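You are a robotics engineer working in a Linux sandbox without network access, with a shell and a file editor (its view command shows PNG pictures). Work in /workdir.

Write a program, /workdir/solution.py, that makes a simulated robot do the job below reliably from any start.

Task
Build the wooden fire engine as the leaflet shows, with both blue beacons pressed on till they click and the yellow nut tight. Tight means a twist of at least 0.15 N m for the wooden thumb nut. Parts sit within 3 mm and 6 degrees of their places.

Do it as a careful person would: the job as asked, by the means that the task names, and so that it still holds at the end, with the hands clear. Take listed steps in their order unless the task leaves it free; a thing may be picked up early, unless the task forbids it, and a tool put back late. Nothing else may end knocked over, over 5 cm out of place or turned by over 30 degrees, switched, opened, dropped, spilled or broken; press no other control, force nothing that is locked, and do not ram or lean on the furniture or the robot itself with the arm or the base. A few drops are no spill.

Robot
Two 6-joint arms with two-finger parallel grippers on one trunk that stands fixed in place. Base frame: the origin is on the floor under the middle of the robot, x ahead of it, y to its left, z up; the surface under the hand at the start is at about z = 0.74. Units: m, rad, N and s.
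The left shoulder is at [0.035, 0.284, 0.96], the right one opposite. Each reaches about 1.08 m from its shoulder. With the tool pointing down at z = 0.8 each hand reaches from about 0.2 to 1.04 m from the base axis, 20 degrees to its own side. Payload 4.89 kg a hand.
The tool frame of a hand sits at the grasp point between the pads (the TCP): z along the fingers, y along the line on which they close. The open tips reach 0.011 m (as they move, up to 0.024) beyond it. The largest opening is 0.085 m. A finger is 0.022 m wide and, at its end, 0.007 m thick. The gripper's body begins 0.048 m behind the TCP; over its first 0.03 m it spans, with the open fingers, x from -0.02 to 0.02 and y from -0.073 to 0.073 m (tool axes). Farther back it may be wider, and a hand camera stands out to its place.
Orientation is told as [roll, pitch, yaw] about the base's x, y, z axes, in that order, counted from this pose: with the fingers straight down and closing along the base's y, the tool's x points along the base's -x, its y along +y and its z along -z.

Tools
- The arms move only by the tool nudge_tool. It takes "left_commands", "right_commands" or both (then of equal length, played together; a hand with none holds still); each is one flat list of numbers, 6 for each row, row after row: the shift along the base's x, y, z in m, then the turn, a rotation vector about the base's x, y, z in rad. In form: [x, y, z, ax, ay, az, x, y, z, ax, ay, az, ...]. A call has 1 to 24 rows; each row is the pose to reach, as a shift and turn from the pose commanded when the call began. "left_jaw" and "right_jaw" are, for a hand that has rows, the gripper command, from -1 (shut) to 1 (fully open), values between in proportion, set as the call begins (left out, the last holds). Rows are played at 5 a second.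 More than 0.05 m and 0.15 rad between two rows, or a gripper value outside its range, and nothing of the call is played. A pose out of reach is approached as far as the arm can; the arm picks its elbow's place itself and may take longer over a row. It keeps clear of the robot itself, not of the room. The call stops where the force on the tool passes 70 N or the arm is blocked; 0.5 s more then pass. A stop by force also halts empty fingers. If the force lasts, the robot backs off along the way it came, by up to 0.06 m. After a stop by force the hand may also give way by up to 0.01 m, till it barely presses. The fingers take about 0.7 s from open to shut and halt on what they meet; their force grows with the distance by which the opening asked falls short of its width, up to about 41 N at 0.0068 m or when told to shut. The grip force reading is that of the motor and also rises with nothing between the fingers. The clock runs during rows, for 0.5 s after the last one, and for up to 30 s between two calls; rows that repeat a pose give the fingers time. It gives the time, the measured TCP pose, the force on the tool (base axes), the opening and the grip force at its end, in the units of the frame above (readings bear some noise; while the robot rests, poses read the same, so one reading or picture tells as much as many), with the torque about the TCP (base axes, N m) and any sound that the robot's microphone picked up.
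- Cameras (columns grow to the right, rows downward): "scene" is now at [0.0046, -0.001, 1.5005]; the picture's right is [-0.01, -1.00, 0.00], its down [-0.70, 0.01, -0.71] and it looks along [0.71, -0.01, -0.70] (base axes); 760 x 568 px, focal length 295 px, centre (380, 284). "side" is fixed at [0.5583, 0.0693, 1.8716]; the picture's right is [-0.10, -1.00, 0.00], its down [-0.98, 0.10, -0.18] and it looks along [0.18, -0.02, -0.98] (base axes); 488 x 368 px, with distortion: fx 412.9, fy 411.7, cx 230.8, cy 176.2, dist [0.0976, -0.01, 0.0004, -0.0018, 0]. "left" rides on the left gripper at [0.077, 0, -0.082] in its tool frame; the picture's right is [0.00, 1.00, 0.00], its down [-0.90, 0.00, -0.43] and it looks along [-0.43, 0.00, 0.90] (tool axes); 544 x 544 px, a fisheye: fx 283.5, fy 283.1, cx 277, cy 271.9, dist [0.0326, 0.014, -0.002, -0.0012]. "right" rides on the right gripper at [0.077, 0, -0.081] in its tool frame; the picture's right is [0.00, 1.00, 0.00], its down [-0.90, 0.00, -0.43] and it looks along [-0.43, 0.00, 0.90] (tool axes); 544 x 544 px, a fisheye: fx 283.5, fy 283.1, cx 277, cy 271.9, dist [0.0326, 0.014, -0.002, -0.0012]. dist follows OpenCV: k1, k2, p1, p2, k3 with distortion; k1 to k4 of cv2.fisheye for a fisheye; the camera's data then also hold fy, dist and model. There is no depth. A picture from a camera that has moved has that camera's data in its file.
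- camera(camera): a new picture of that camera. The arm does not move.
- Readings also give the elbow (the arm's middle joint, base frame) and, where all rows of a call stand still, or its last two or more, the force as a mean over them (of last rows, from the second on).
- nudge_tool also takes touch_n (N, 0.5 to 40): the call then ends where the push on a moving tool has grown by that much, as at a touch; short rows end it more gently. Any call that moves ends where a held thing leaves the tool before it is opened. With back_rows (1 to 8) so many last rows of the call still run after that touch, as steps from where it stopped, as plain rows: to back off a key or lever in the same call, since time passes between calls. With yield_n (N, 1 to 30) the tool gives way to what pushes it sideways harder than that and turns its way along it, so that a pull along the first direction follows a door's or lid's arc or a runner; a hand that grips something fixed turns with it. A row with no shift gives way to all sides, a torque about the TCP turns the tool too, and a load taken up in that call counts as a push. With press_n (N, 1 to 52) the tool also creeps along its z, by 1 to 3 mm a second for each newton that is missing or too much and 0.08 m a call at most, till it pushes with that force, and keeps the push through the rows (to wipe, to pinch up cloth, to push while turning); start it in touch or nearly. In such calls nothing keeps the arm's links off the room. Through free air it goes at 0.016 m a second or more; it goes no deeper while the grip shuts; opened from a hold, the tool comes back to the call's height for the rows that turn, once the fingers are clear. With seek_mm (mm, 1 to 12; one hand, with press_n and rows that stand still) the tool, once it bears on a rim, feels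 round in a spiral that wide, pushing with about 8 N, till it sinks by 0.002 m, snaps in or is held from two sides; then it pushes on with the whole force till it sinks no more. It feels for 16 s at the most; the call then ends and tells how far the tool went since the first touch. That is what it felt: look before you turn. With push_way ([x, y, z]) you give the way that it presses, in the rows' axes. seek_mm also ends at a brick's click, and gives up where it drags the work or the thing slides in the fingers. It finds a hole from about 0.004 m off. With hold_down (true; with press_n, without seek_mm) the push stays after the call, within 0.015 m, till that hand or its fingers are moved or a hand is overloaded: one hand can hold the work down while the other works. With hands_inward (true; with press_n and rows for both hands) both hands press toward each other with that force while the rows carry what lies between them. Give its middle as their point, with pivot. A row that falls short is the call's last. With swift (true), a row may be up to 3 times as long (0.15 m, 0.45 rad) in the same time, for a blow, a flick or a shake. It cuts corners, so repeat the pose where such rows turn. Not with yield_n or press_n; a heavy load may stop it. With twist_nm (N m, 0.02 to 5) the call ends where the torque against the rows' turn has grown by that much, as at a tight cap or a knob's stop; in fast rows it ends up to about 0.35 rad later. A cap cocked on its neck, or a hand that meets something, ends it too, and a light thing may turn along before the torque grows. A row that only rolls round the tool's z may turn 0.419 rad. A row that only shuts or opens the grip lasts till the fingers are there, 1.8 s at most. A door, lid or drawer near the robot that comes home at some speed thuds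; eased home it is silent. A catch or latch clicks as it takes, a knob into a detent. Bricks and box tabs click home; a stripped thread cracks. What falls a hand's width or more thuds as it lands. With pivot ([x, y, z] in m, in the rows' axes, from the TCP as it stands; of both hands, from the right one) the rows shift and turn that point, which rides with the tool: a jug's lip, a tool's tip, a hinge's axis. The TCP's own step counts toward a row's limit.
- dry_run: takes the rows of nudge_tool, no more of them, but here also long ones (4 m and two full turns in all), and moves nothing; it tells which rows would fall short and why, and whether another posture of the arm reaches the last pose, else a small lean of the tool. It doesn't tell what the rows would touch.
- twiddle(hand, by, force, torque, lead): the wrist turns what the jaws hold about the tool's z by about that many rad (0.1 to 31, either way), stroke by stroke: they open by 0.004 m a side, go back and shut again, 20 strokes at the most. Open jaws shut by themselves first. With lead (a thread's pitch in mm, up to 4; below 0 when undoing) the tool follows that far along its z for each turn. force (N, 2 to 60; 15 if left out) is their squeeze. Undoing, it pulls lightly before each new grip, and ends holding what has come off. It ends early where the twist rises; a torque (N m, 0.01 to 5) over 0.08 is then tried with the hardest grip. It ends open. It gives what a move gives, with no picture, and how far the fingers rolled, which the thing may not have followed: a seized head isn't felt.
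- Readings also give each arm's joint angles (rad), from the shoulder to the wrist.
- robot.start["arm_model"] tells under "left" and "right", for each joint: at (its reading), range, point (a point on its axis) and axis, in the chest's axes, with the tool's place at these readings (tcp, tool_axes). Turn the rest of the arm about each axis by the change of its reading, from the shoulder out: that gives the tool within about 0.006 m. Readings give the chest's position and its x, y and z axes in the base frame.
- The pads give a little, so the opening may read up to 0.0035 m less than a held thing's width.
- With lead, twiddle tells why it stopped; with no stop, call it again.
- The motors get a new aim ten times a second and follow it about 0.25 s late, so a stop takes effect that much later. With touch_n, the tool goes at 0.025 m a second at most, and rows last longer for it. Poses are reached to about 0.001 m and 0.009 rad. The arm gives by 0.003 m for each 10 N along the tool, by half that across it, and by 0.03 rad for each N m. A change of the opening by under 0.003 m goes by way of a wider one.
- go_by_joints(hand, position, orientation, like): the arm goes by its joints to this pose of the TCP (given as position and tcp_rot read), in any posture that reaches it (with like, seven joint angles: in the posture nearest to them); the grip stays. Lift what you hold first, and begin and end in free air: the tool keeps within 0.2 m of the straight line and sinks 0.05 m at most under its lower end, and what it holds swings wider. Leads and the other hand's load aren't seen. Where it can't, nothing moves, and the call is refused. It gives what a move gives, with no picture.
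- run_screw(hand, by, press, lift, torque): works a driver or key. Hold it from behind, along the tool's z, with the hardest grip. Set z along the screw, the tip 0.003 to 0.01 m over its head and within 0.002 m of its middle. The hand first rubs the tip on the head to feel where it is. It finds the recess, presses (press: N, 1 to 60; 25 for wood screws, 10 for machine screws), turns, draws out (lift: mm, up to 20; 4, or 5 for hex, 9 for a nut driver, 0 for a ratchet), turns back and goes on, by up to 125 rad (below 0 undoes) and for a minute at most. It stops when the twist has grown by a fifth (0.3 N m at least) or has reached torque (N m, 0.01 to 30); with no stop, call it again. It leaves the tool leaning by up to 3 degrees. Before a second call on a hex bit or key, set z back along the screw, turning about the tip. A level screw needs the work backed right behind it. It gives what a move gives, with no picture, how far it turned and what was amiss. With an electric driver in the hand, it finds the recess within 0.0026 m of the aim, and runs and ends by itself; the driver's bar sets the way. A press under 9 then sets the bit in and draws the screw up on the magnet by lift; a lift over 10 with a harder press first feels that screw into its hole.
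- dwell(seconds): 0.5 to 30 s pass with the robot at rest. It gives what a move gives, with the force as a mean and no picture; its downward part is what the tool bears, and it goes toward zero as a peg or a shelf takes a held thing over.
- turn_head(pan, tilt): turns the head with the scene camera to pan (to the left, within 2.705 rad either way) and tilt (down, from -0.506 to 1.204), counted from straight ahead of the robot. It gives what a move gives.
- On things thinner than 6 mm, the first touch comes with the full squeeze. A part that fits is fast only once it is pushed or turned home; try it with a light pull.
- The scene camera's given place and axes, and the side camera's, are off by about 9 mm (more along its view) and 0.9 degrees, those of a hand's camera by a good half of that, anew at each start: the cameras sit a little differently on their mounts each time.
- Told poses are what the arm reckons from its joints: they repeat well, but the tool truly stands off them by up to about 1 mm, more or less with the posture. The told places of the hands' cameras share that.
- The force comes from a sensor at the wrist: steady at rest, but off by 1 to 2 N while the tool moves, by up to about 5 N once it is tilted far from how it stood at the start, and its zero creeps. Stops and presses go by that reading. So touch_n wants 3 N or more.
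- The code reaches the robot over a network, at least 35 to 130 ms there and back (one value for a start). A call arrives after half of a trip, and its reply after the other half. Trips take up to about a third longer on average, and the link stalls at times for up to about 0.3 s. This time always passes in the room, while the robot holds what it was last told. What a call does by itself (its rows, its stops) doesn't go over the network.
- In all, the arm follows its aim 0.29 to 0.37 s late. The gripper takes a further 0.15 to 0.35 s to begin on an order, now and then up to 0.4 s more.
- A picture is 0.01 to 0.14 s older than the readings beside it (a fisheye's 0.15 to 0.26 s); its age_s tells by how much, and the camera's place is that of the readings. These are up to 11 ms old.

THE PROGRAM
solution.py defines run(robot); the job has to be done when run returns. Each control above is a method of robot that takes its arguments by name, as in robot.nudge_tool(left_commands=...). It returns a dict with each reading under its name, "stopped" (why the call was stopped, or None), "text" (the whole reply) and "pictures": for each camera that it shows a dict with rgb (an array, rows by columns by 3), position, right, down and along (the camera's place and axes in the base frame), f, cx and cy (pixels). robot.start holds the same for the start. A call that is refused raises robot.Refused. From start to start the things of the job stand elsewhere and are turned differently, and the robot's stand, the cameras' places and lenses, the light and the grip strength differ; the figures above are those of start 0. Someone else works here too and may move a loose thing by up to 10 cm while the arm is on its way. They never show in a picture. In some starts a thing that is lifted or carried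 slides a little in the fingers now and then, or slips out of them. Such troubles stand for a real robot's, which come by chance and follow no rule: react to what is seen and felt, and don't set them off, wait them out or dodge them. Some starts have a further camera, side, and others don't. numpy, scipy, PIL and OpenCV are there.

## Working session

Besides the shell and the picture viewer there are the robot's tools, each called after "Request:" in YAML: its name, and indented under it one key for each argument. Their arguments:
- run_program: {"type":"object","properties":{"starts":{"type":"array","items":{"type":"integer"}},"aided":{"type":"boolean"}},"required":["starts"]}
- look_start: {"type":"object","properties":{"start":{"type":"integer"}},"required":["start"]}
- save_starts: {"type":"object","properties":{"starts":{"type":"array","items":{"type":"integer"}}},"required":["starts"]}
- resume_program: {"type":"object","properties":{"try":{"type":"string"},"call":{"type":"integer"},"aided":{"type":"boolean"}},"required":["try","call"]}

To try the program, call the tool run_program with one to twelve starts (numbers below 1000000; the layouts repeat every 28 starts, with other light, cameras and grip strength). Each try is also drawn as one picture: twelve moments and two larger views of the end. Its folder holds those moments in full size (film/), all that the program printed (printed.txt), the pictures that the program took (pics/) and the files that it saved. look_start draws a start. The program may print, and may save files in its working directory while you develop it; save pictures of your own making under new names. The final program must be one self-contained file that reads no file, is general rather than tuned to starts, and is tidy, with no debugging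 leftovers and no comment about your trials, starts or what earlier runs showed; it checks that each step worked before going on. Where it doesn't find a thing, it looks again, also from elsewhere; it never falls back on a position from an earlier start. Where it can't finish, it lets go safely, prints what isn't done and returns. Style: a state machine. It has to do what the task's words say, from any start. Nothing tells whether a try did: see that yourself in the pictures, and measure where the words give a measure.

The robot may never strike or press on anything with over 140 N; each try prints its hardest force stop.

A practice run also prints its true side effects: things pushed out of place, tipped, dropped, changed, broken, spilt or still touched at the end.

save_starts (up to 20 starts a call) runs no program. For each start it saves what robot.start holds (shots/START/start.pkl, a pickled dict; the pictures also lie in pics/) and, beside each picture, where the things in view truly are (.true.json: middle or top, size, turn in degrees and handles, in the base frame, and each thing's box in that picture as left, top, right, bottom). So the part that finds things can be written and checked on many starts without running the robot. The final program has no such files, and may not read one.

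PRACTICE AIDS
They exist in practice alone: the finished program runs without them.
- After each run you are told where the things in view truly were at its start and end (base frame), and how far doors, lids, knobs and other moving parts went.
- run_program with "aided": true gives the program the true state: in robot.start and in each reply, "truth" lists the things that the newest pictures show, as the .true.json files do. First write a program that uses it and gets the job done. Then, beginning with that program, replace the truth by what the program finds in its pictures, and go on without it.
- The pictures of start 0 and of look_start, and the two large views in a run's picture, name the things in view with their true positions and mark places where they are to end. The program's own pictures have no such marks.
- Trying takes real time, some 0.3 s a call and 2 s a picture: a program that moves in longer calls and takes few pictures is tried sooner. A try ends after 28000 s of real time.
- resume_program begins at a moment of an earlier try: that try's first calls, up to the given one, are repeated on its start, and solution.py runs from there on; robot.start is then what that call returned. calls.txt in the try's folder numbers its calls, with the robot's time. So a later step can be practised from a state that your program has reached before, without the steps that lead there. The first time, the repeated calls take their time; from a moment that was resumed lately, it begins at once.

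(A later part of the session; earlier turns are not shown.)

```bash
cd /workdir; cat src/e_world.py src/f_rig.py
```

```text
# --------------------------------------------------------------------------------------- what is on the table

EASY = 3.5  # a transfer that costs no more than this is taken without a look for a better way


class World:
    """Where everything is believed to be, and what follows from that."""

    def __init__(self):
        self.built = 0        # how many of the steps are done
        self.engine = None    # the chassis with what is on it
        self.fixtures = []    # the leaflet and the carton
        self.loose = []       # the parts that lie on the table
        self.table = None     # the corners of a stretch that is known to be table
        self.turned = 0.0     # how far the nut has been turned
        self.tight = False    # whether it is tight

    def things(self, without=None):
        return [thing for thing in (self.engine, *self.fixtures, *self.loose) if thing and thing is not without]

    def space(self, without=None):
        return Space(self.things(without))

    def missing(self, in_hand=None):
        """The shapes that are still needed and whose places aren't known."""
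        known = Counter(thing.shape for thing in (*self.loose, in_hand) if thing)
        return list((Counter(step.shape for step in STEPS[self.built:]) - known).elements())

    def beacons(self):
        """The tops of the beacons that have been put on."""
        return [self.engine.pose(step.seat(UP * BEACON.size[2])) for step in STEPS[:self.built] if step.shape is BEACON]

    def advance(self):
        self.built += 1
        self.engine.shape = engine_shape(self.built)

    def find_fixtures(self, views):
        behind = np.array([[self.engine.pose.p[0], WORK_AREA[0, 1]], WORK_AREA[1] + (0.06, 0)])
        plan = Plan(views, [self.engine], behind, 5 * MM)
        self.fixtures = [thing for thing in (find_large(plan, LEAFLET, 6), find_large(plan, CARTON, 8)) if thing]

    def mark_table(self):
        points = np.vstack([thing.pose(thing.shape.cloud) for thing in (self.engine, *self.loose)])
        self.table = cv2.convexHull((points[:, :2] / MM).astype(np.float32))

    def inland(self, point):
        """How far a point lies inside the stretch that is known to be table."""
        return cv2.pointPolygonTest(self.table, tuple(point[:2] / MM), True) * MM

    def track(self, views, thing, screens=()):
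        """Follows a thing that may have shifted a little on the table. False if the views don't show it there.

        screens: further things that may hide some of it.
        """
        others, anchor = [*self.things(thing), *screens], settled(thing)
        trial, prior = Thing(thing.shape, anchor), ANYHOW if thing.propped else ON_TABLE
        fit(views, trial, others, prior)
        moved = Thing(thing.shape, slide(views, trial, others, 0.012, 0.0015)[1])
        fit(views, moved, others, prior, anchor=anchor)
        ratings = [rate(views, trial, others), rate(views, moved, others) - 0.05]
        log("  track", thing.shape.name, np.round(ratings, 2), thing.pose.step_to(trial.pose) * 1000)  # DEV
        if max(ratings) < SURE:
            return False
        pose = (trial, moved)[np.argmax(ratings)].pose
        thing.pose = pose if thing.shape.turns or anchor.tilt > 0.01 else Pose(pose.p, anchor.R)
        return True

    def gone(self, views, things):
        """Those of the things that the views ought to show and don't."""
        lost = []
        for thing in things:
            good = [view for view in nearest_views(views, thing) if plainly_shown(view, thing, self.things(thing))]
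            if good and not self.track(good, thing):
                lost.append(thing)
        return lost

    def find_engine(self, views, area):
        """Finds the engine in the area if it has moved, and tells whether its place is known."""
        if not self.gone(views, [self.engine]):
            return True
        before = self.engine
        self.engine = find_large(Plan(views, self.things(before), area, 5 * MM), before.shape, 3)
        if self.engine and self.track(nearest_views(views, self.engine), self.engine):
            return True
        self.engine = before
        return False

    def forget_moved(self, views):
        """Drops the loose parts that aren't where they were, and returns them."""
        lost = self.gone(views, self.loose)
        self.loose = [thing for thing in self.loose if thing not in lost]
        return lost

    def find_missing(self, views, area, in_hand, lost):
        """Finds in the area what is missing. A lost part may only be hidden under the one that is wanted next."""
        self.take_in(views, find_parts(views, self.missing(in_hand), self.things(), area, fallen=True))
        wanted = STEPS[self.built].shape
        if wanted in self.missing(in_hand) and (stray := find_stray(views, wanted, self.things(), area)):
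            self.take_in(views, [stray])
            self.loose += [thing for thing in lost
                           if thing.shape in self.missing(in_hand) and gap_between(stray, thing, 0.01) < 0.01]

    def take_in(self, views, found):
        for thing in found:
            flip = rests(thing.shape)[-1] if upside_down(views, thing, self.things()) else UPRIGHT
            thing.pose = plainest(thing.shape, thing.pose @ flip)
            self.loose.append(thing)

    def guided(self, views):
        """The engine's pose, trimmed so that the next step's dowels are just where the views show them."""
        guides = Thing(STEPS[self.built].guides, self.engine.pose)
        stack = [Thing(step.shape, self.engine.pose @ step.seat.raised(-2 * MM)) for step in STEPS[:self.built]]
        fit(views, guides, stack, stiffness((0.3, 0.3, 0.1), (0.01, 0.01, 0.1)), (3, 2))
        log("  guides", (guides.pose(STEPS[self.built].tips) - self.engine.pose(STEPS[self.built].tips)).ravel() * 1000, "z %.1f" % ((self.engine.pose.p[2] - TABLE) * 1000), [len(v.trace(guides, v.blockers(stack)).points) for v in views], "%.2f" % agreement(views, guides, stack)[0])  # DEV
        centre, R = STEPS[self.built].tips.mean(0), spin(guides.pose.yaw)
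        return Pose(guides.pose(centre) - R @ centre, R)

    def on_seat(self, views, step, height=0.0):
        """The pose of the step's part if the views show it at that height over its seat, else None."""
        others = [Thing(other.shape, self.engine.pose @ other.seat.raised(-2 * MM))
                  for other in STEPS[:self.built] if other is not step]
        seat = self.engine.pose @ step.seat.raised(height)
        part = Thing(step.shape, seat)
        if step.shape is NUT:
            seat = part.pose = slide(views, part, others, MM, MM, np.radians(np.arange(0, 60, 3)))[1]
        fit(views, part, others, stiffness((1, 1, 1), (0.5, 0.5, 2)))
        error = seat.step_to(part.pose)
        log("  on seat", step.shape.name, error * 1000, np.round(agreement(views, part, others), 2))  # DEV
        in_place = np.linalg.norm(error[:3]) < 3 * MM and np.linalg.norm(error[3:]) < np.radians(6)
        return part.pose if in_place and rate(views, part, others) > SURE else None

    def seated(self, views):
        """Follows the engine, and tells the pose of the next step's part if it is on it, else None."""
        step = STEPS[self.built]
        heights = [0 if self.tight else max(step.perch - self.turned * PITCH / (2 * np.pi), 0)]
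        if self.turned and not self.tight:
            heights += [step.perch, step.perch / 2, 0]
        expected = Thing(step.shape, self.engine.pose @ step.seat.raised(heights[0]))
        if views and self.track(views, self.engine, [expected]):
            return next(filter(None, (self.on_seat(views, step, height) for height in heights)), None)
        return None

    def goal_for(self, hand, job, held, goals, sink=0.03, surcharge=0.0):
        """The best of the goals for the job's part as it is now held, or None."""
        if not goals:
            return None
        grasp = job.grasp._replace(tool=held.inverse())
        costs = strains(hand, goals, [grasp.tool], sink)[0] + surcharge
        costs += [0.5 * abs(wrap(goal.yaw - job.goal.yaw)) for goal in goals]
        return best_goal(hand, grasp, goals, costs, sink, self.space())[1]

    def seats(self):
        """The poses in which the next step's part sits right."""
        step = STEPS[self.built]
        return [self.engine.pose @ step.seat @ turn for turn in symmetries(step.shape)]

    def spots(self, thing, rest=UPRIGHT):
        """Poses for the thing on free stretches of the table, and a cost for each. Cheapest are those between the
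        robot and the engine, which both hands reach with ease."""
        grid = level_grid(WORK_AREA, 0.02, TABLE).reshape(-1, 3)
        margin = (np.abs(rest.R[:2]) @ thing.shape.size).max() / 2 - 0.01
        grid = grid[[self.inland(point) > margin for point in grid]]
        handy = self.engine.pose.p * (1, 0.5, 1) - (0.16, 0, 0)
        taken = cKDTree(self.space(thing).points[::3, :2])
        rim = rest(thing.shape.edges[::len(thing.shape.edges) // 24, :3])
        count = 8 if thing.shape.turns in (1, 2) else 12
        poses, costs = [], []
        for R in (spin(self.engine.pose.yaw + 2 * np.pi * k / count) for k in range(count)):
            room = taken.query((grid[:, None] + rim @ R.T)[..., :2], distance_upper_bound=0.08)[0].min(1)
            cost = 3 * ramp(room, 0.075, 0.018) + np.linalg.norm(grid - handy, axis=1) / 0.25
            cost[room < 0.018] = np.inf
            for _ in range(5):
                if cost.min(initial=np.inf) < np.inf:
                    place = grid[cost.argmin()]
                    poses.append(Pose(place, R) @ rest)
                    costs.append(cost.min())
                    cost[np.linalg.norm(grid - place, axis=1) < 0.08] = np.inf
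        return poses, np.array(costs) - min(costs, default=0)

    def to_seat(self, thing):
        return plan_transfer(thing, self.space(thing), self.seats(), STEPS[self.built].entries.max(), exact=True)

    def to_spot(self, thing, rest=UPRIGHT):
        poses, costs = self.spots(thing, rest)
        return plan_transfer(thing, self.space(thing), poses, surcharge=costs)

    def detour(self, mover, part, rest=UPRIGHT):
        """A transfer that leaves the mover in that rest on a free spot, after which the part gets to its seat; and
        before it the cost of that way."""
        home, best, last = (mover.pose, mover.propped), (np.inf, None), mover is part and rest is UPRIGHT
        poses, costs = self.spots(mover, rest)
        for attempt in range(8 if mover is part else 1):
            job = plan_transfer(mover, self.space(mover), poses, surcharge=costs)
            if job is None:
                break
            mover.pose, mover.propped = job.goal, False
            onward = self.to_seat(part)
            further = onward.cost if onward else np.inf if last else self.detour(part, part)[0] + 1
            mover.pose, mover.propped = home
            own = job.cost - costs[poses.index(job.goal)]
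            best = min(best, (max(own, further) + 1, job), key=lambda option: option[0])
            if further < max(own, EASY - 1) or (attempt >= 2 and best[1]):
                break
            costs += [np.array_equal(pose.p, job.goal.p) + 2 * np.array_equal(pose.R, job.goal.R) for pose in poses]
        return best

    def tow(self, part):
        """The shortest tow of the engine after which a part that lies close by it can be picked up, or None."""
        if gap_between(part, self.engine, 0.1) >= 0.1 or plan_transfer(part, Space([self.engine]), most=EASY / 2):
            return None
        grid = itertools.product(np.arange(-6, 7) * 0.03, np.arange(-5, 6) * 0.02, [0])
        shifts = [shift for shift in np.array(list(grid)) @ spin(self.engine.pose.yaw).T if shift[0] < 0.045]
        space, flat = self.space(self.engine), Thing(part.shape, settled(Thing(part.shape, part.pose)))
        for shift in sorted(shifts, key=np.linalg.norm)[1:]:
            towed = Thing(self.engine.shape, self.engine.pose.shifted(shift))
            job = gap_between(part, towed, 0.02) > 0.015 and plan_tow(self.engine, shift, space)
            if job and plan_transfer(flat, Space([towed, *self.fixtures]), most=EASY / 2):
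                return job
        return None

    def drag(self, part):
        """The shortest drag after which a part can be picked up. None if there is none, or it hasn't followed one."""
        if any(not grasp.width for grasp in part.failed):
            return None
        space, yaw = self.space(part), (part.pose @ rest_of(part).inverse()).yaw
        for length, k in itertools.product((0.05, 0.08, 0.12), range(12)):
            shift = spin(yaw + k * np.pi / 6)[:, 0] * length
            job = self.inland(part.middle + shift) > 0 and plan_drag(part, shift, space)
            if job and plan_transfer(Thing(part.shape, job.goal), space, most=EASY / 2):
                return job
        return None

    def clearing(self, part, reach):
        """A transfer that takes a loose thing within that reach of the part away from it, or None."""
        gaps = {thing: gap_between(part, thing, reach) for thing in self.loose if thing is not part}
        for thing in sorted(gaps, key=gaps.get):
            if gaps[thing] < reach and (job := self.to_spot(thing, rest_of(thing))):
                return job
        return None

    def freeing(self, part):
        """A transfer that gives room to a part for which no way to its seat is in sight, or None."""
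        return (self.clearing(part, 3 * MM) or self.to_spot(part, rest_of(part)) or self.drag(part) or self.tow(part)
                or self.clearing(part, 0.12))

    def shut_in(self):
        """The parts that would be hard to pick up once the next step is done, and are less so now."""
        grown = Thing(engine_shape(self.built + 1), self.engine.pose)
        needed = [step.shape for step in STEPS[self.built + 1:]]
        for thing in self.loose:
            if thing.shape in needed and grown.solids.gap(thing.middle[None], 0.25) < 0.25:
                now, later = Space([self.engine, *self.fixtures]), Space([grown, *self.fixtures])
                job = not plan_transfer(thing, later, most=EASY) and plan_transfer(thing, now)
                if job and not plan_transfer(thing, later, most=job.cost + 0.5):
                    yield thing

    def next_job(self):
        """The transfer that serves the next step best, or None; and whether it ends on the engine."""
        parts = [thing for thing in self.loose if thing.shape is STEPS[self.built].shape]
        parts = [part for part in parts if part.propped] or parts
        for thing in self.shut_in():
            if thing in parts and len(parts) > 1:
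                parts = [thing]
            elif job := self.to_spot(thing):
                return job, False
        options = [(np.inf, None, False)] + [(job.cost, job, True) for job in map(self.to_seat, parts) if job]
        detours = [(part, part, UPRIGHT) for part in parts]
        detours += [(part, part, rest) for part in parts for rest in side_rests(part.shape)
                    if rest_of(part) is not UPRIGHT]
        detours += [(thing, part, rest_of(thing)) for part in parts for thing in self.loose
                    if thing is not part and gap_between(part, thing, 0.05) < 0.05]
        for detour in detours:
            if min(option[0] for option in options) > EASY:
                options.append((*self.detour(*detour), False))
        _, job, seating = min(options, key=lambda option: option[0])
        return job or self.freeing(parts[0]), seating


# ------------------------------------------------------------------------------------------------- the robot

class Rig:
    """The robot's controls and readings, in terms of poses."""

    def __init__(self, robot):
        self.robot, self.state = robot, robot.start
        self.clicks = 0  # how many beacons have been heard to click on and not to come off
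        self.told_mounts = {}
        for hand in HANDS:
            picture = robot.start["pictures"].get(hand) or robot.camera(camera=hand)["pictures"][hand]
            axes = rotation(rotvec(np.c_[picture["right"], picture["down"], picture["along"]]))
            self.told_mounts[hand] = self.tool(hand).inverse() @ Pose(picture["position"], axes)
        self.mounts = dict(self.told_mounts)

    def tool(self, hand):
        turn = Rotation.from_euler("xyz", self.state[hand + "_tcp_rot"]).as_matrix()
        return Pose(self.state[hand + "_position"], turn @ DOWN)

    def width(self, hand):
        return self.state[hand + "_width"]

    def sensor(self, hand):
        return self.tool(hand)(-0.14 * UP)

    def wrench(self, hand):
        """The mean force on the tool, and the torque about the sensor."""
        force, lever_arm = self.state[hand + "_contact_force"], self.tool(hand).p - self.sensor(hand)
        torque = self.state[hand + "_ft_torque"] + np.cross(lever_arm, force)
        return np.r_[self.state.get(hand + "_mean force", force), torque]

    def contact(self, hand, point, tare):
        """The force at the point and the twist about the vertical that explain the wrench beyond the tare.

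        The sensor's torques are far steadier than its forces, and weigh more.
        """
        effects = np.c_[np.eye(4)[:, :3], np.vstack([np.cross(point - self.sensor(hand), np.eye(3)), UP])]
        weights = np.repeat([1, 30], 3)
        found = np.linalg.lstsq((effects * weights).T, (self.wrench(hand) - tare) * weights, rcond=None)[0]
        return found[:3], found[3]

    def listen(self, reply):
        heard = str(reply.get("heard"))
        self.clicks += heard.count("snap") - heard.count("pop")
        return reply

    def play(self, hand, poses, width=None, **options):
        """Runs through the tool poses, and returns why it stopped short or None."""
        if width is not None:
            options[hand + "_jaw"] = float(np.clip(2 * width / WIDEST - 1, -1, 1))
        for k in range(0, len(poses), 22):
            catch_up = between(hand, self.tool(hand), poses[k], 0.047, 0.147)[:-1]
            rows = np.array([self.tool(hand).step_to(pose) for pose in catch_up + poses[k:k + 22]])
            rows[:, :3] = rows[:, :3].round(3)  # the arm takes its aim in whole mm
            self.state = self.listen(self.robot.nudge_tool(**{hand + "_commands": rows.ravel().tolist()}, **options))
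            if self.state["stopped"]:
                break
        return self.state["stopped"]

    def look(self, hand):
        picture = self.listen(self.robot.camera(camera=hand))["pictures"][hand]
        return View(picture, hand, self.tool(hand), self.width(hand), self.mounts)
```

```bash
cd /workdir; cat src/a_geometry.py
```

```text
"""Builds the wooden fire engine of the leaflet with two arms.

The hand cameras are calibrated on the spot, and 3-D models of the parts are fitted to the edges in their
pictures. A planner picks a hand and a grasp that reach both the part and its place without touching anything
else. A state machine (class Builder) takes the leaflet's steps in order and checks each by touch and by sight.
"""
import enum
import functools
import itertools
from collections import Counter, namedtuple

import cv2
import numpy as np
from scipy.linalg import block_diag
from scipy.spatial import cKDTree
from scipy.spatial.transform import Rotation

MM = 0.001
TABLE = 0.74
WIDEST = 0.085  # the gripper's largest opening
UP = np.array([0.0, 0.0, 1.0])
HANDS = ("left", "right")
SIDE = {"left": 1, "right": -1}
OTHER = {"left": "right", "right": "left"}


# ---------------------------------------------------------------------------------------------------- poses

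def rotation(vector):
    return Rotation.from_rotvec(vector).as_matrix()


def rotvec(matrix):
    return Rotation.from_matrix(matrix).as_rotvec()


def spin(yaw):
    c, s = np.cos(yaw), np.sin(yaw)
    return np.array([[c, -s, 0.0], [s, c, 0.0], [0.0, 0.0, 1.0]])


def unit(v):
    return v / (np.linalg.norm(v, axis=-1, keepdims=True) + 1e-12)


def wrap(angle, period=2 * np.pi):
    return (angle + period / 2) % period - period / 2


def boxed(points, low, high):
    """Those of the points that lie between two corners."""
    for axis in (1, 0, 2):
        points = points.compress((points[:, axis] > low[axis]) & (points[:, axis] < high[axis]), 0)
    return points


def ramp(value, low, high):
    return np.clip((value - low) / (high - low), 0, 1)


class Pose:
    """A rigid motion: the turn R, then the shift p."""

    def __init__(self, p=(0, 0, 0), R=None):
        self.p = np.array(p, float)
        self.R = np.eye(3) if R is None else R

    def __matmul__(self, other):
        return Pose(self.R @ other.p + self.p, self.R @ other.R)

    def __call__(self, points):
        return points @ self.R.T + self.p

    def inverse(self):
        return Pose(-self.R.T @ self.p, self.R.T)

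    def shifted(self, shift):
        return Pose(self.p + shift, self.R)

    def raised(self, height):
        return self.shifted(UP * height)

    def nudged(self, step):
        """Shifted by step[:3] and turned about its own origin by step[3:]."""
        return Pose(self.p + step[:3], rotation(step[3:]) @ self.R)

    def swung(self, angle, point, axis=UP):
        """Turned about the axis through the point."""
        turn = rotation(angle * axis)
        return Pose(point + turn @ (self.p - point), turn @ self.R)

    def step_to(self, other):
        return np.r_[other.p - self.p, rotvec(other.R @ self.R.T)]

    @property
    def yaw(self):
        return np.arctan2(self.R[1, 0], self.R[0, 0])

    @property
    def tilt(self):
        return np.arccos(np.clip(self.R[2, 2], -1, 1))


# --------------------------------------------------------------------------------------------------- solids

class Solids:
    """A set of boxes and cylinders (round about their own z), for sight lines and clearances."""

    def __init__(self, centre=(), axes=(), half=(), is_round=()):
        self.centre = np.reshape(centre, (-1, 3))
        self.axes = np.reshape(axes, (-1, 3, 3))
        self.half = np.reshape(half, (-1, 3))
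        self.is_round = np.array(is_round, bool)

    @staticmethod
    def box(low, high, axes=None, is_round=False):
        """One solid from its corners in mm, which count along the given axes."""
        low, high = np.minimum(low, high) * MM, np.maximum(low, high) * MM
        axes = np.eye(3) if axes is None else axes
        return Solids(axes @ (low + high) / 2, axes, (high - low) / 2, [is_round])

    @staticmethod
    def join(groups):
        groups = [Solids(), *groups]
        return Solids(*(np.concatenate([getattr(g, key) for g in groups])
                        for key in ("centre", "axes", "half", "is_round")))

    def at(self, pose):
        return Solids(pose(self.centre), pose.R @ self.axes, self.half, self.is_round)

    def grown(self, margin):
        return Solids(self.centre, self.axes, self.half + margin, self.is_round)

    def some(self, keep):
        return Solids(self.centre[keep], self.axes[keep], self.half[keep], self.is_round[keep])

    def local(self, points):
        """The points in the axes of each solid, as (solid, axis, point)."""
        axes = self.axes.transpose(0, 2, 1)
        return axes @ points.T - axes @ self.centre[:, :, None]

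    def distances(self, points):
        """Signed distances, as (solid, point)."""
        q = np.abs(self.local(points))
        q[self.is_round, 0] = np.hypot(q[self.is_round, 0], q[self.is_round, 1])
        q[self.is_round, 1] = 0
        q -= self.half[:, :, None]
        return np.sqrt((np.maximum(q, 0) ** 2).sum(1)) + np.minimum(q.max(1), 0)

    def bounds(self):
        """The lowest and the highest corner of a box along the frame's axes that holds them all."""
        spans = np.abs(self.axes * self.half[:, None])
        spans = np.where(self.is_round[:, None], np.hypot(spans[..., 0], spans[..., 1]) + spans[..., 2], spans.sum(2))
        return (self.centre - spans).min(0), (self.centre + spans).max(0)

    def gap(self, points, enough):
        """The least distance to any of the points, or enough if it is more."""
        low, high = self.bounds()
        return self.distances(boxed(points, low - enough, high + enough)).min(initial=enough)

    def surface(self, spacing):
        """Points all over the solids' faces and edges."""
        points = []
        for centre, axes, half, is_round in zip(self.centre, self.axes, self.half, self.is_round):
            q = np.stack(np.meshgrid(*(np.linspace(-1, 1, int(2 * h / spacing) + 2) for h in half)), -1).reshape(-1, 3)
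            q = q[np.abs(q).max(1) > 0.999]
            if is_round:
                q[:, :2] = unit(q[:, :2]) * np.abs(q[:, :2]).max(1, keepdims=True)
            points.append(centre + q * half @ axes.T)
        return np.vstack(points)

    def hide(self, points, eye):
        """Which of the points can't be seen from the eye."""
        if not len(points):
            return np.zeros(0, bool)
        middle = points.mean(0)
        line = eye - middle
        along = np.clip((self.centre - middle) @ line / (line @ line), 0, 1)
        aside = np.linalg.norm(self.centre - middle - along[:, None] * line, axis=1)
        near = self.some(aside < np.linalg.norm(self.half, axis=1) + np.linalg.norm(points - middle, axis=1).max())
        origin = near.local(points)
        way = near.local(eye[None]) - origin + 1e-12
        half = near.half[:, :, None]
        one, two = (-half - origin) / way, (half - origin) / way
        enter, leave = np.minimum(one, two).max(1), np.maximum(one, two).min(1)
        r = near.is_round
        o, w = origin[r, :2], way[r, :2]
        a, b, c = (w * w).sum(1), (o * w).sum(1), (o * o).sum(1) - half[r, 0] ** 2
        root = np.sqrt(np.maximum(b * b - a * c, 0))
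        enter[r], leave[r] = np.maximum(enter[r], (-b - root) / a), np.minimum(leave[r], (-b + root) / a)
        return (np.maximum(enter, 0) < np.minimum(leave, 1)).any(0)


def tip_reach(width):
    """How far the finger tips stand beyond the TCP at an opening; they swing on links."""
    return np.sqrt(0.05715 ** 2 - (width / 2 - 0.0054) ** 2) - 0.0325


@functools.lru_cache(maxsize=256)
def gripper_solids(width):
    """The gripper with its camera and wrist, in the tool frame."""
    h, tip = width / 2 / MM, tip_reach(width) / MM
    solids = [Solids.box((-20, -42, -105), (20, 42, -54)),
              Solids.box((-39, -39, -200), (39, 39, -102), is_round=True),
              Solids.box((-57, -17, -130), (-30, 17, -85)),
              Solids.box((35, -8, -132), (70, 8, -104)),
              Solids.box((63, -15, -122), (102, 15, -85))]
    for s in (1, -1):
        solids += [Solids.box((-11, s * h, tip - 38), (11, s * (h + 7.5), tip)),
                   Solids.box((-7.5, s * (h + 7), tip - 42), (7.5, s * (h + 14), tip - 6)),
                   Solids.box((-19.5, s * (h + 1), tip - 56), (19.5, s * (h + 15), tip - 38)),
                   Solids.box((-19.5, s * (h / 2 + 3), -90), (19.5, s * (h + 12), tip - 54)),
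                   Solids.box((-14, s * (h + 10), tip - 62), (14, s * (h + 33), tip - 44)),
                   Solids.box((-14, s * (h + 10), -100), (14, s * (63 + h / 4), tip - 62))]
    return Solids.join(solids)


EMPTY_HAND = Solids.join([gripper_solids(WIDEST), Solids.box((-20, -50, -55), (20, 50, 25))])  # at any opening


# ---------------------------------------------------------------------------------------- models of the parts

SHARP, SMOOTH, HOLLOW = 0, 1, 2
COLOURS = ("red", "wood", "yellow", "blue", "white", "grey", "black")


class Shape:
    """A part's solids, edges and coloured skin. It is drawn in mm, from the middle of its underside.

    turns: in how many ways it looks the same about its z (0: in any).
    """

    def __init__(self, name, size, turns):
        self.name, self.size, self.turns = name, np.array(size) * MM, turns
        self.solids = Solids()
        self.edges = np.zeros((0, 14))  # point, tangent, the two faces' normals, kind, feature
        self.limbs = np.zeros((0, 9))   # point on the axis, axis, radius, slope, feature
        self.skin = np.zeros((0, 7))    # point, normal, colour
        self.marks = []                 # for each printed side, its lighter and its darker points
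        self.spacing = 3.0 if max(size) > 100 else 2.5 if max(size) > 62 else 1.8
        self.features = itertools.count()

    def _stations(self, length, spacing):
        count = max(1, int(round(length / spacing)))
        return ((np.arange(count) + 0.5) / count)[:, None]

    def add(self, table, points, *columns):
        rows = np.hstack([points * MM] + [np.broadcast_to(c, (len(points), np.shape(c)[-1])) for c in columns])
        setattr(self, table, np.vstack([getattr(self, table), rows]))

    def line(self, a, b, one, two):
        points = a + (b - a) * self._stations(np.linalg.norm(b - a), self.spacing)
        self.add("edges", points, unit(b - a), one, two, [SHARP, next(self.features)])

    def prism(self, corners, z0, z1, colour):
        corners = np.c_[corners, np.zeros(len(corners))]
        paint = [COLOURS.index(colour)]
        low, span = corners.min(0), np.ptp(corners, axis=0)
        face = np.array([low + span * (u, v, 0) for u in self._stations(span[0], 2 * self.spacing)[:, 0]
                         for v in self._stations(span[1], 2 * self.spacing)[:, 0]])
        for a, b, c in zip(corners, np.roll(corners, -1, 0), np.roll(corners, -2, 0)):
            out = unit(np.cross(b - a, UP))
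            self.line(a + UP * z1, b + UP * z1, out, UP)
            self.line(a + UP * z0, b + UP * z0, out, -UP)
            self.line(b + UP * z0, b + UP * z1, out, unit(np.cross(c - b, UP)))
            face = face[(face - a) @ out < -1]
            for z in z0 + (z1 - z0) * self._stations(z1 - z0, 8):
                self.add("skin", a + UP * z + (b - a) * self._stations(np.linalg.norm(b - a), 8), out, paint)
        self.add("skin", face + UP * z1, UP, paint)
        self.add("skin", face + UP * z0, -UP, paint)
        return self

    def block(self, low, high, colour):
        self.solids = Solids.join([self.solids, Solids.box(low, high)])
        corners = [(low[0], low[1]), (high[0], low[1]), (high[0], high[1]), (low[0], high[1])]
        return self.prism(corners, low[2], high[2], colour)

    def slab(self, colour):
        x, y, z = self.size / MM
        return self.block((-x / 2, -y / 2, 0), (x / 2, y / 2, z), colour)

    def _ring(self, radius, spacing, axes):
        angle = 2 * np.pi * self._stations(max(2 * np.pi * radius, 12 * spacing), spacing)
        return np.cos(angle) * axes[:, 0] + np.sin(angle) * axes[:, 1]

    def _rims(self, profile, origin, axes, painted=()):
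        """The circles at the corners of a profile of (radius, height) that has the wood on its left.

        At the painted ones the colour changes, so they show however blunt they are.
        """
        axis = axes[:, 2]
        for before, (r, z), after in zip(profile, profile[1:], profile[2:]):
            a, b = unit(np.subtract((r, z), before)), unit(np.subtract(after, (r, z)))
            kind = SHARP if z in painted else HOLLOW if a[0] * b[1] < a[1] * b[0] else SMOOTH if a @ b > 0.3 else SHARP
            if kind == HOLLOW and a @ b > 0.3:
                continue
            out = self._ring(r, 0.7 * self.spacing, axes)
            self.add("edges", origin + r * out + z * axis, np.cross(axis, out),
                     a[1] * out - a[0] * axis, b[1] * out - b[0] * axis, [kind, next(self.features)])

    def turned(self, profile, colours, origin=(0, 0, 0), axes=np.eye(3), painted=()):
        """A turned piece, from its profile of (radius, height), bottom to top, with one colour a stretch."""
        origin, axis = np.array(origin, float), axes[:, 2]
        self._rims(profile, origin, axes, painted)
        for (r0, z0), (r1, z1), colour in zip(profile, profile[1:], itertools.cycle(colours.split())):
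            length = np.hypot(r1 - r0, z1 - z0)
            if z1 > z0:
                t = self._stations(length, self.spacing)
                self.add("limbs", origin + (z0 + t * (z1 - z0)) * axis, axis, (r0 + t * (r1 - r0)) * MM,
                         [(r1 - r0) / (z1 - z0), next(self.features)])
                r, foot = min(r0, r1), origin @ axes
                self.solids = Solids.join([self.solids, Solids.box(foot + (-r, -r, z0), foot + (r, r, z1), axes, True)])
            for t in self._stations(length, 2 * self.spacing)[:, 0] if length > 2 and colour != "-" else ():
                r, z = r0 + t * (r1 - r0), z0 + t * (z1 - z0)
                out = self._ring(r, 2 * self.spacing, axes)
                self.add("skin", origin + r * out + z * axis, ((z1 - z0) * out - (r1 - r0) * axis) / length,
                         [COLOURS.index(colour)])
        return self

    def dowel(self, x, y, top, foot):
        self.turned([(5, foot), (4, foot), (4, top - 1.2), (2.8, top), (0, top)], "wood", (x, y, 0))
        self.edges[np.isclose(self.edges[:, 2], (top - 1.2) * MM), 12] = SHARP  # the chamfer catches the light
        return self

    def include(self, other, shift):
        """Takes in another shape at a shift in m."""
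        self.solids = Solids.join([self.solids, other.solids.at(Pose(shift))])
        for table in ("edges", "limbs", "skin"):
            rows = getattr(other, table).copy()
            rows[:, :3] += shift
            if table != "skin":
                rows[:, -1] += 1000 * next(self.features)
            setattr(self, table, np.vstack([getattr(self, table), rows]))
        return self

    def drilled(self, places, radius=4.5, top=None):
        """Holes right through; with top, a recess in the face at that height."""
        z = self.size[2] / MM if top is None else top
        profile = [(radius + 1, z), (radius, z), (radius, 0), (radius + 1, 0)]
        for x, y in places:
            self._rims(profile if top is None else profile[:3], np.array([x, y, 0.0]), np.eye(3))
            self.skin = self.skin[np.hypot(*(self.skin[:, :2] / MM - (x, y)).T) > radius + 1]
        return self

    def printed(self, light, dark):
        """A print on both long sides that tells top from bottom, by places (x, z) that are light and dark in it."""
        self.marks = [np.array([[(x * MM, y, z * MM) for x, z in places] for places in (light, dark)])
                      for y in (self.size[1] / 2, -self.size[1] / 2)]
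        return self

    def cloud(self):
        return self.solids.surface(0.007 if self.size.min() < 0.1 else 0.012)

    def outline(self, eye):
        """Points, tangents and feature numbers of the edges that show from the eye, all in the part's frame."""
        e = self.edges
        sight = unit(eye - e[:, :3])
        one, two = (sight * e[:, 6:9]).sum(1) > 0, (sight * e[:, 9:12]).sum(1) > 0
        e = e[np.select([e[:, 12] == SHARP, e[:, 12] == SMOOTH], [one | two, one ^ two], one & two)]
        points, tangents, features = [e[:, :3]], [e[:, 3:6]], [e[:, 13]]
        centre, axis, radius, slope = self.limbs[:, :3], self.limbs[:, 3:6], self.limbs[:, 6:7], self.limbs[:, 7:8]
        height = ((eye - centre) * axis).sum(1, keepdims=True)
        across = eye - centre - height * axis
        cos = (radius + slope * height) / (np.linalg.norm(across, axis=1, keepdims=True) + 1e-9)
        shows = np.abs(cos[:, 0]) < 0.98
        for s in (1, -1) if shows.any() else ():
            out = cos * unit(across) + s * np.sqrt(np.maximum(1 - cos ** 2, 0)) * np.cross(axis, unit(across))
            points.append((centre + radius * out)[shows])
            tangents.append(unit(axis + slope * out)[shows])
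            features.append(self.limbs[shows, 8])
        points, tangents, features = np.vstack(points), np.vstack(tangents), np.concatenate(features)
        seen = ~self.solids.grown(-0.2 * MM).hide(points, eye)
        return points[seen], tangents[seen], features[seen]


# Places on the chassis in mm: x to its rear, y across, and the height over the table.
BED = 36
CAB_DOWELS = (-92, 16, 121), (-92, -16, 121)
POST, TANK_PEG, LOCKER_PEG = (-46.6, 0, 108), (-10.5, 0, 58), (21.6, 0, 58)
SCREW, REEL_PEG = (57.6, 0, 119), (96, 0, 66)
DRIVER_SEAT, REAR_STAND = (-128, 0, 62), (131, 0, BED)


def chassis_shape():
    shape = Shape("chassis", (307, 94, 121), 1)
    shape.block((-150, -28, 16), (150, 28, BED), "wood").drilled([REAR_STAND[:2]], 11.55, BED)
    shape.block((-157, -30, 18), (-150, 30, 32), "black")
    for tip in (*CAB_DOWELS, POST, TANK_PEG, LOCKER_PEG, SCREW, REEL_PEG):
        shape.dowel(*tip, BED)
    for x, s in itertools.product((-110, 87), (1, -1)):
        shape.turned([(12, -5.7), (20, -5.7), (21.5, -4), (21.5, 4), (20, 5.7), (12, 5.7)], "black", (x, s * 38, 22),
                     rotation([-s * np.pi / 2, 0, 0]))
    return shape


def ladder_shape():
    shape = Shape("ladder", (142, 38, 12), 2)
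    for s in (1, -1):
        shape.block((-71, 16 * s - 3, 0), (71, 16 * s + 3, 12), "wood")
        shape.block((52 * s - 10, -13, 0), (52 * s + 10, 13, 12), "wood")
    for x in (-28, -14, 0, 14, 28):
        shape.turned([(2, -13), (2, 13)], "wood", (x, 0, 6), rotation([np.pi / 2, 0, 0]))
    x, y = np.abs(shape.edges[:, :2].T) / MM
    shape.edges = shape.edges[(np.abs(y - 13) > 0.1) | (np.abs(x - 52) > 10.1)]
    return shape.drilled([(-52, 0), (52, 0)])


def nut_shape():
    shape = Shape("nut", (28, 32.3, 16), 6)
    shape.solids = Solids.join(Solids.box((-14, -8.08, 0), (14, 8.08, 16), spin(k * np.pi / 3)) for k in range(3))
    corners = [spin((k + 0.5) * np.pi / 3)[:2, 0] * 16.17 for k in range(6)]
    return shape.prism(corners, 0, 16, "yellow").drilled([(0, 0)], 4)


def leaflet_shape():
    """The card leans back on its stand. It is drawn from the middle of its lower edge."""
    shape = Shape("leaflet", (190, 420, 258), 1)
    axes = rotation([0, np.radians(30), 0])
    shape.solids = Solids.join([Solids.box((0, -210, 0), (4, 210, 300), axes), Solids.box((0, -210, 0), (192, 210, 4))])
    front, across, rise = -axes[:, 0], axes[:, 1], axes[:, 2]
    shape.line(-210 * across, 210 * across, front, -rise)
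    for s in (1, -1):
        shape.line(210 * s * across, 210 * s * across + 180 * rise, front, s * across)
    shape.add("skin", np.outer(np.linspace(-200, 200, 20), across) + 4 * rise, front, [COLOURS.index("white")])
    return shape


LEAFLET = leaflet_shape()
CARTON = Shape("carton", (150, 200, 100), 2).slab("wood")
CHASSIS = chassis_shape()
CAB = Shape("cab block", (72, 56, 26), 1).slab("red").drilled([(20, 16), (20, -16)]).drilled([(-16, 0)], 11.6)
WALL = Shape("cab wall", (32, 56, 38), 2).slab("white").drilled([(0, 16), (0, -16)])
ROOF = Shape("cab roof", (68, 56, 11), 1).slab("red").drilled([(11, 16), (11, -16)])
TANK = Shape("water tank", (66, 56, 36), 2).slab("red").drilled([(18, 0), (-18, 0)])
TANK.printed([(x, 10.5) for x in range(-27, 28, 6)], [(x, 25.5) for x in range(-27, 28, 6)])
LOCKER = Shape("locker", (66, 56, 36), 2).slab("grey").drilled([(18, 0), (-18, 0)])
LOCKER.printed([(x, 6) for x in (-19, -15, 15, 19)], [(x, 6) for x in (-4.5, -1.5, 1.5, 4.5)])
DECK = Shape("deck board", (134, 56, 10), 2).slab("wood").drilled([(52, 0), (-52, 0)])
REST = Shape("ladder rest", (22, 44, 14), 2).slab("white").drilled([(0, 0)])
RING = Shape("turntable ring", (38, 38, 14), 0).turned([(0, 0), (19, 0), (19, 14), (0, 14)], "black").drilled([(0, 0)])
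LADDER = ladder_shape()
NUT = nut_shape()
REEL = Shape("hose reel", (34, 34, 26), 0).turned(
    [(0, 0), (17, 0), (17, 3), (15, 3), (15, 23), (17, 23), (17, 26), (0, 26)],
    "red red - - - red red").drilled([(0, 0)])
BEACON = Shape("beacon", (18, 18, 21), 0).turned([(0, 0), (8.6, 0), (8.6, 17), (4, 21), (0, 21)], "blue")
FIGURE = Shape("firefighter", (21.5, 21.5, 61), 0).turned(
    [(0, 0), (9.7, 0), (10.5, 0.8), (10.5, 24.5), (10.5, 29.2), (10.5, 33), (7, 37), (9, 39), (9, 50), (11, 50),
     (11, 51.2), (8.5, 55), (7.5, 58), (4, 61), (0, 61)],
    "black - black yellow black - - wood - - yellow yellow yellow yellow", painted=(24.5, 29.2))


class Step:
    """A step of the leaflet: a part, its seat on the chassis, and the tips of its dowels or the rim of its recess.

    perch: how high over its seat the part comes to rest by itself.
    """

    def __init__(self, shape, seat, tips, perch=0):
        self.shape, self.seat, self.tips, self.perch = shape, Pose(np.array(seat) * MM), np.array(tips) * MM, perch * MM
        self.entries = self.tips[:, 2] - self.seat.p[2]  # the heights over the seat at which it meets them
        self.guides = Shape("guides", (24, 24, 24), 1)
        for x, y, top in tips:
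            if shape is FIGURE:
                self.guides.drilled([(x, y)], 11.6, top)
            else:
                self.guides.dowel(x, y, top, seat[2])


STEPS = (Step(CAB, (-112, 0, BED), CAB_DOWELS),
         Step(FIGURE, (-128, 0, BED), [DRIVER_SEAT]),
         Step(WALL, (-92, 0, 62), CAB_DOWELS),
         Step(ROOF, (-103, 0, 100), CAB_DOWELS),
         Step(BEACON, (-92, 16, 111), CAB_DOWELS[:1]),
         Step(BEACON, (-92, -16, 111), CAB_DOWELS[1:]),
         Step(TANK, (-28.6, 0, BED), [POST, TANK_PEG]),
         Step(LOCKER, (39.6, 0, BED), [SCREW, LOCKER_PEG]),
         Step(DECK, (5.5, 0, 72), [SCREW, POST]),
         Step(REST, (-46.6, 0, 82), [POST]),
         Step(RING, (57.6, 0, 82), [SCREW]),
         Step(LADDER, (5.5, 0, 96), [SCREW, POST]),
         Step(NUT, (57.6, 0, 108), [SCREW], perch=7),
         Step(REEL, (96, 0, BED), [REEL_PEG]),
         Step(FIGURE, (131, 0, 22), [REAR_STAND]))


@functools.lru_cache(maxsize=None)
def engine_shape(count):
    """The chassis with the parts of so many steps on it."""
    shape = Shape(f"engine after {count} steps", CHASSIS.size / MM, 1).include(CHASSIS, 0 * UP)
    for step in STEPS[:count]:
        shape.include(step.shape, step.seat.p)
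    return shape


class Thing:
    """A part and where it is believed to be. A propped one leans on other things or lies on top of them."""

    def __init__(self, shape, pose, propped=False):
        self.shape, self.pose, self.propped = shape, pose, propped
        self.failed = []  # the grasps that haven't got hold of it

    @property
    def solids(self):
        return self.shape.solids.at(self.pose)

    @property
    def middle(self):
        return self.pose(UP * self.shape.size[2] / 2)

    @property
    def height(self):
        return np.abs(self.pose.R[2]) @ self.shape.size


UPRIGHT = Pose()


def symmetries(shape):
    count = shape.turns or 24
    return [Pose(R=spin(2 * np.pi * k / count)) for k in range(count)]


@functools.lru_cache(maxsize=None)
def rests(shape):
    """The poses in which a shape can lie on a level plane: upright, fallen on a side, and last upside down."""
    q = np.pi / 2
    falls = [(0, q, 0), (q, 0, 0), (0, -q, 0), (-q, 0, 0)][:{1: 4, 2: 2}.get(shape.turns, 1)]
    fallen = [Thing(shape, Pose(R=rotation(fall))) for fall in (*falls, (np.pi, 0, 0))]
    return [UPRIGHT] + [thing.pose.shifted(UP * thing.height / 2 - thing.middle) for thing in fallen]


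def side_rests(shape):
    """The rests on a side that are steady."""
    return [rest for rest in rests(shape)[1:-1] if Thing(shape, rest).height < 4 * shape.size[2]]


def rest_of(thing):
    return max(rests(thing.shape), key=lambda rest: rest.R[2] @ thing.pose.R[2])


def plainest(shape, pose):
    """Of the poses that look the same as this one, the nearest to one of the shape's rests."""
    turns = symmetries(shape) if shape.turns else [Pose(R=spin(np.arctan2(-pose.R[2, 1], -pose.R[2, 0])))]
    return max((pose @ turn for turn in turns), key=lambda p: rest_of(Thing(shape, p)).R[2] @ p.R[2])


def settled(thing):
    """The thing's pose put level and down on the table, unless it is propped."""
    if thing.propped:
        return thing.pose
    rest = rest_of(thing)
    foot = thing.pose @ rest.inverse()
    return Pose([*foot.p[:2], TABLE], spin(foot.yaw)) @ rest


def gap_between(one, two, enough):
    return one.solids.gap(two.pose(two.shape.cloud), enough)


def solids_of(things):
    return Solids.join(thing.solids for thing in things)
```

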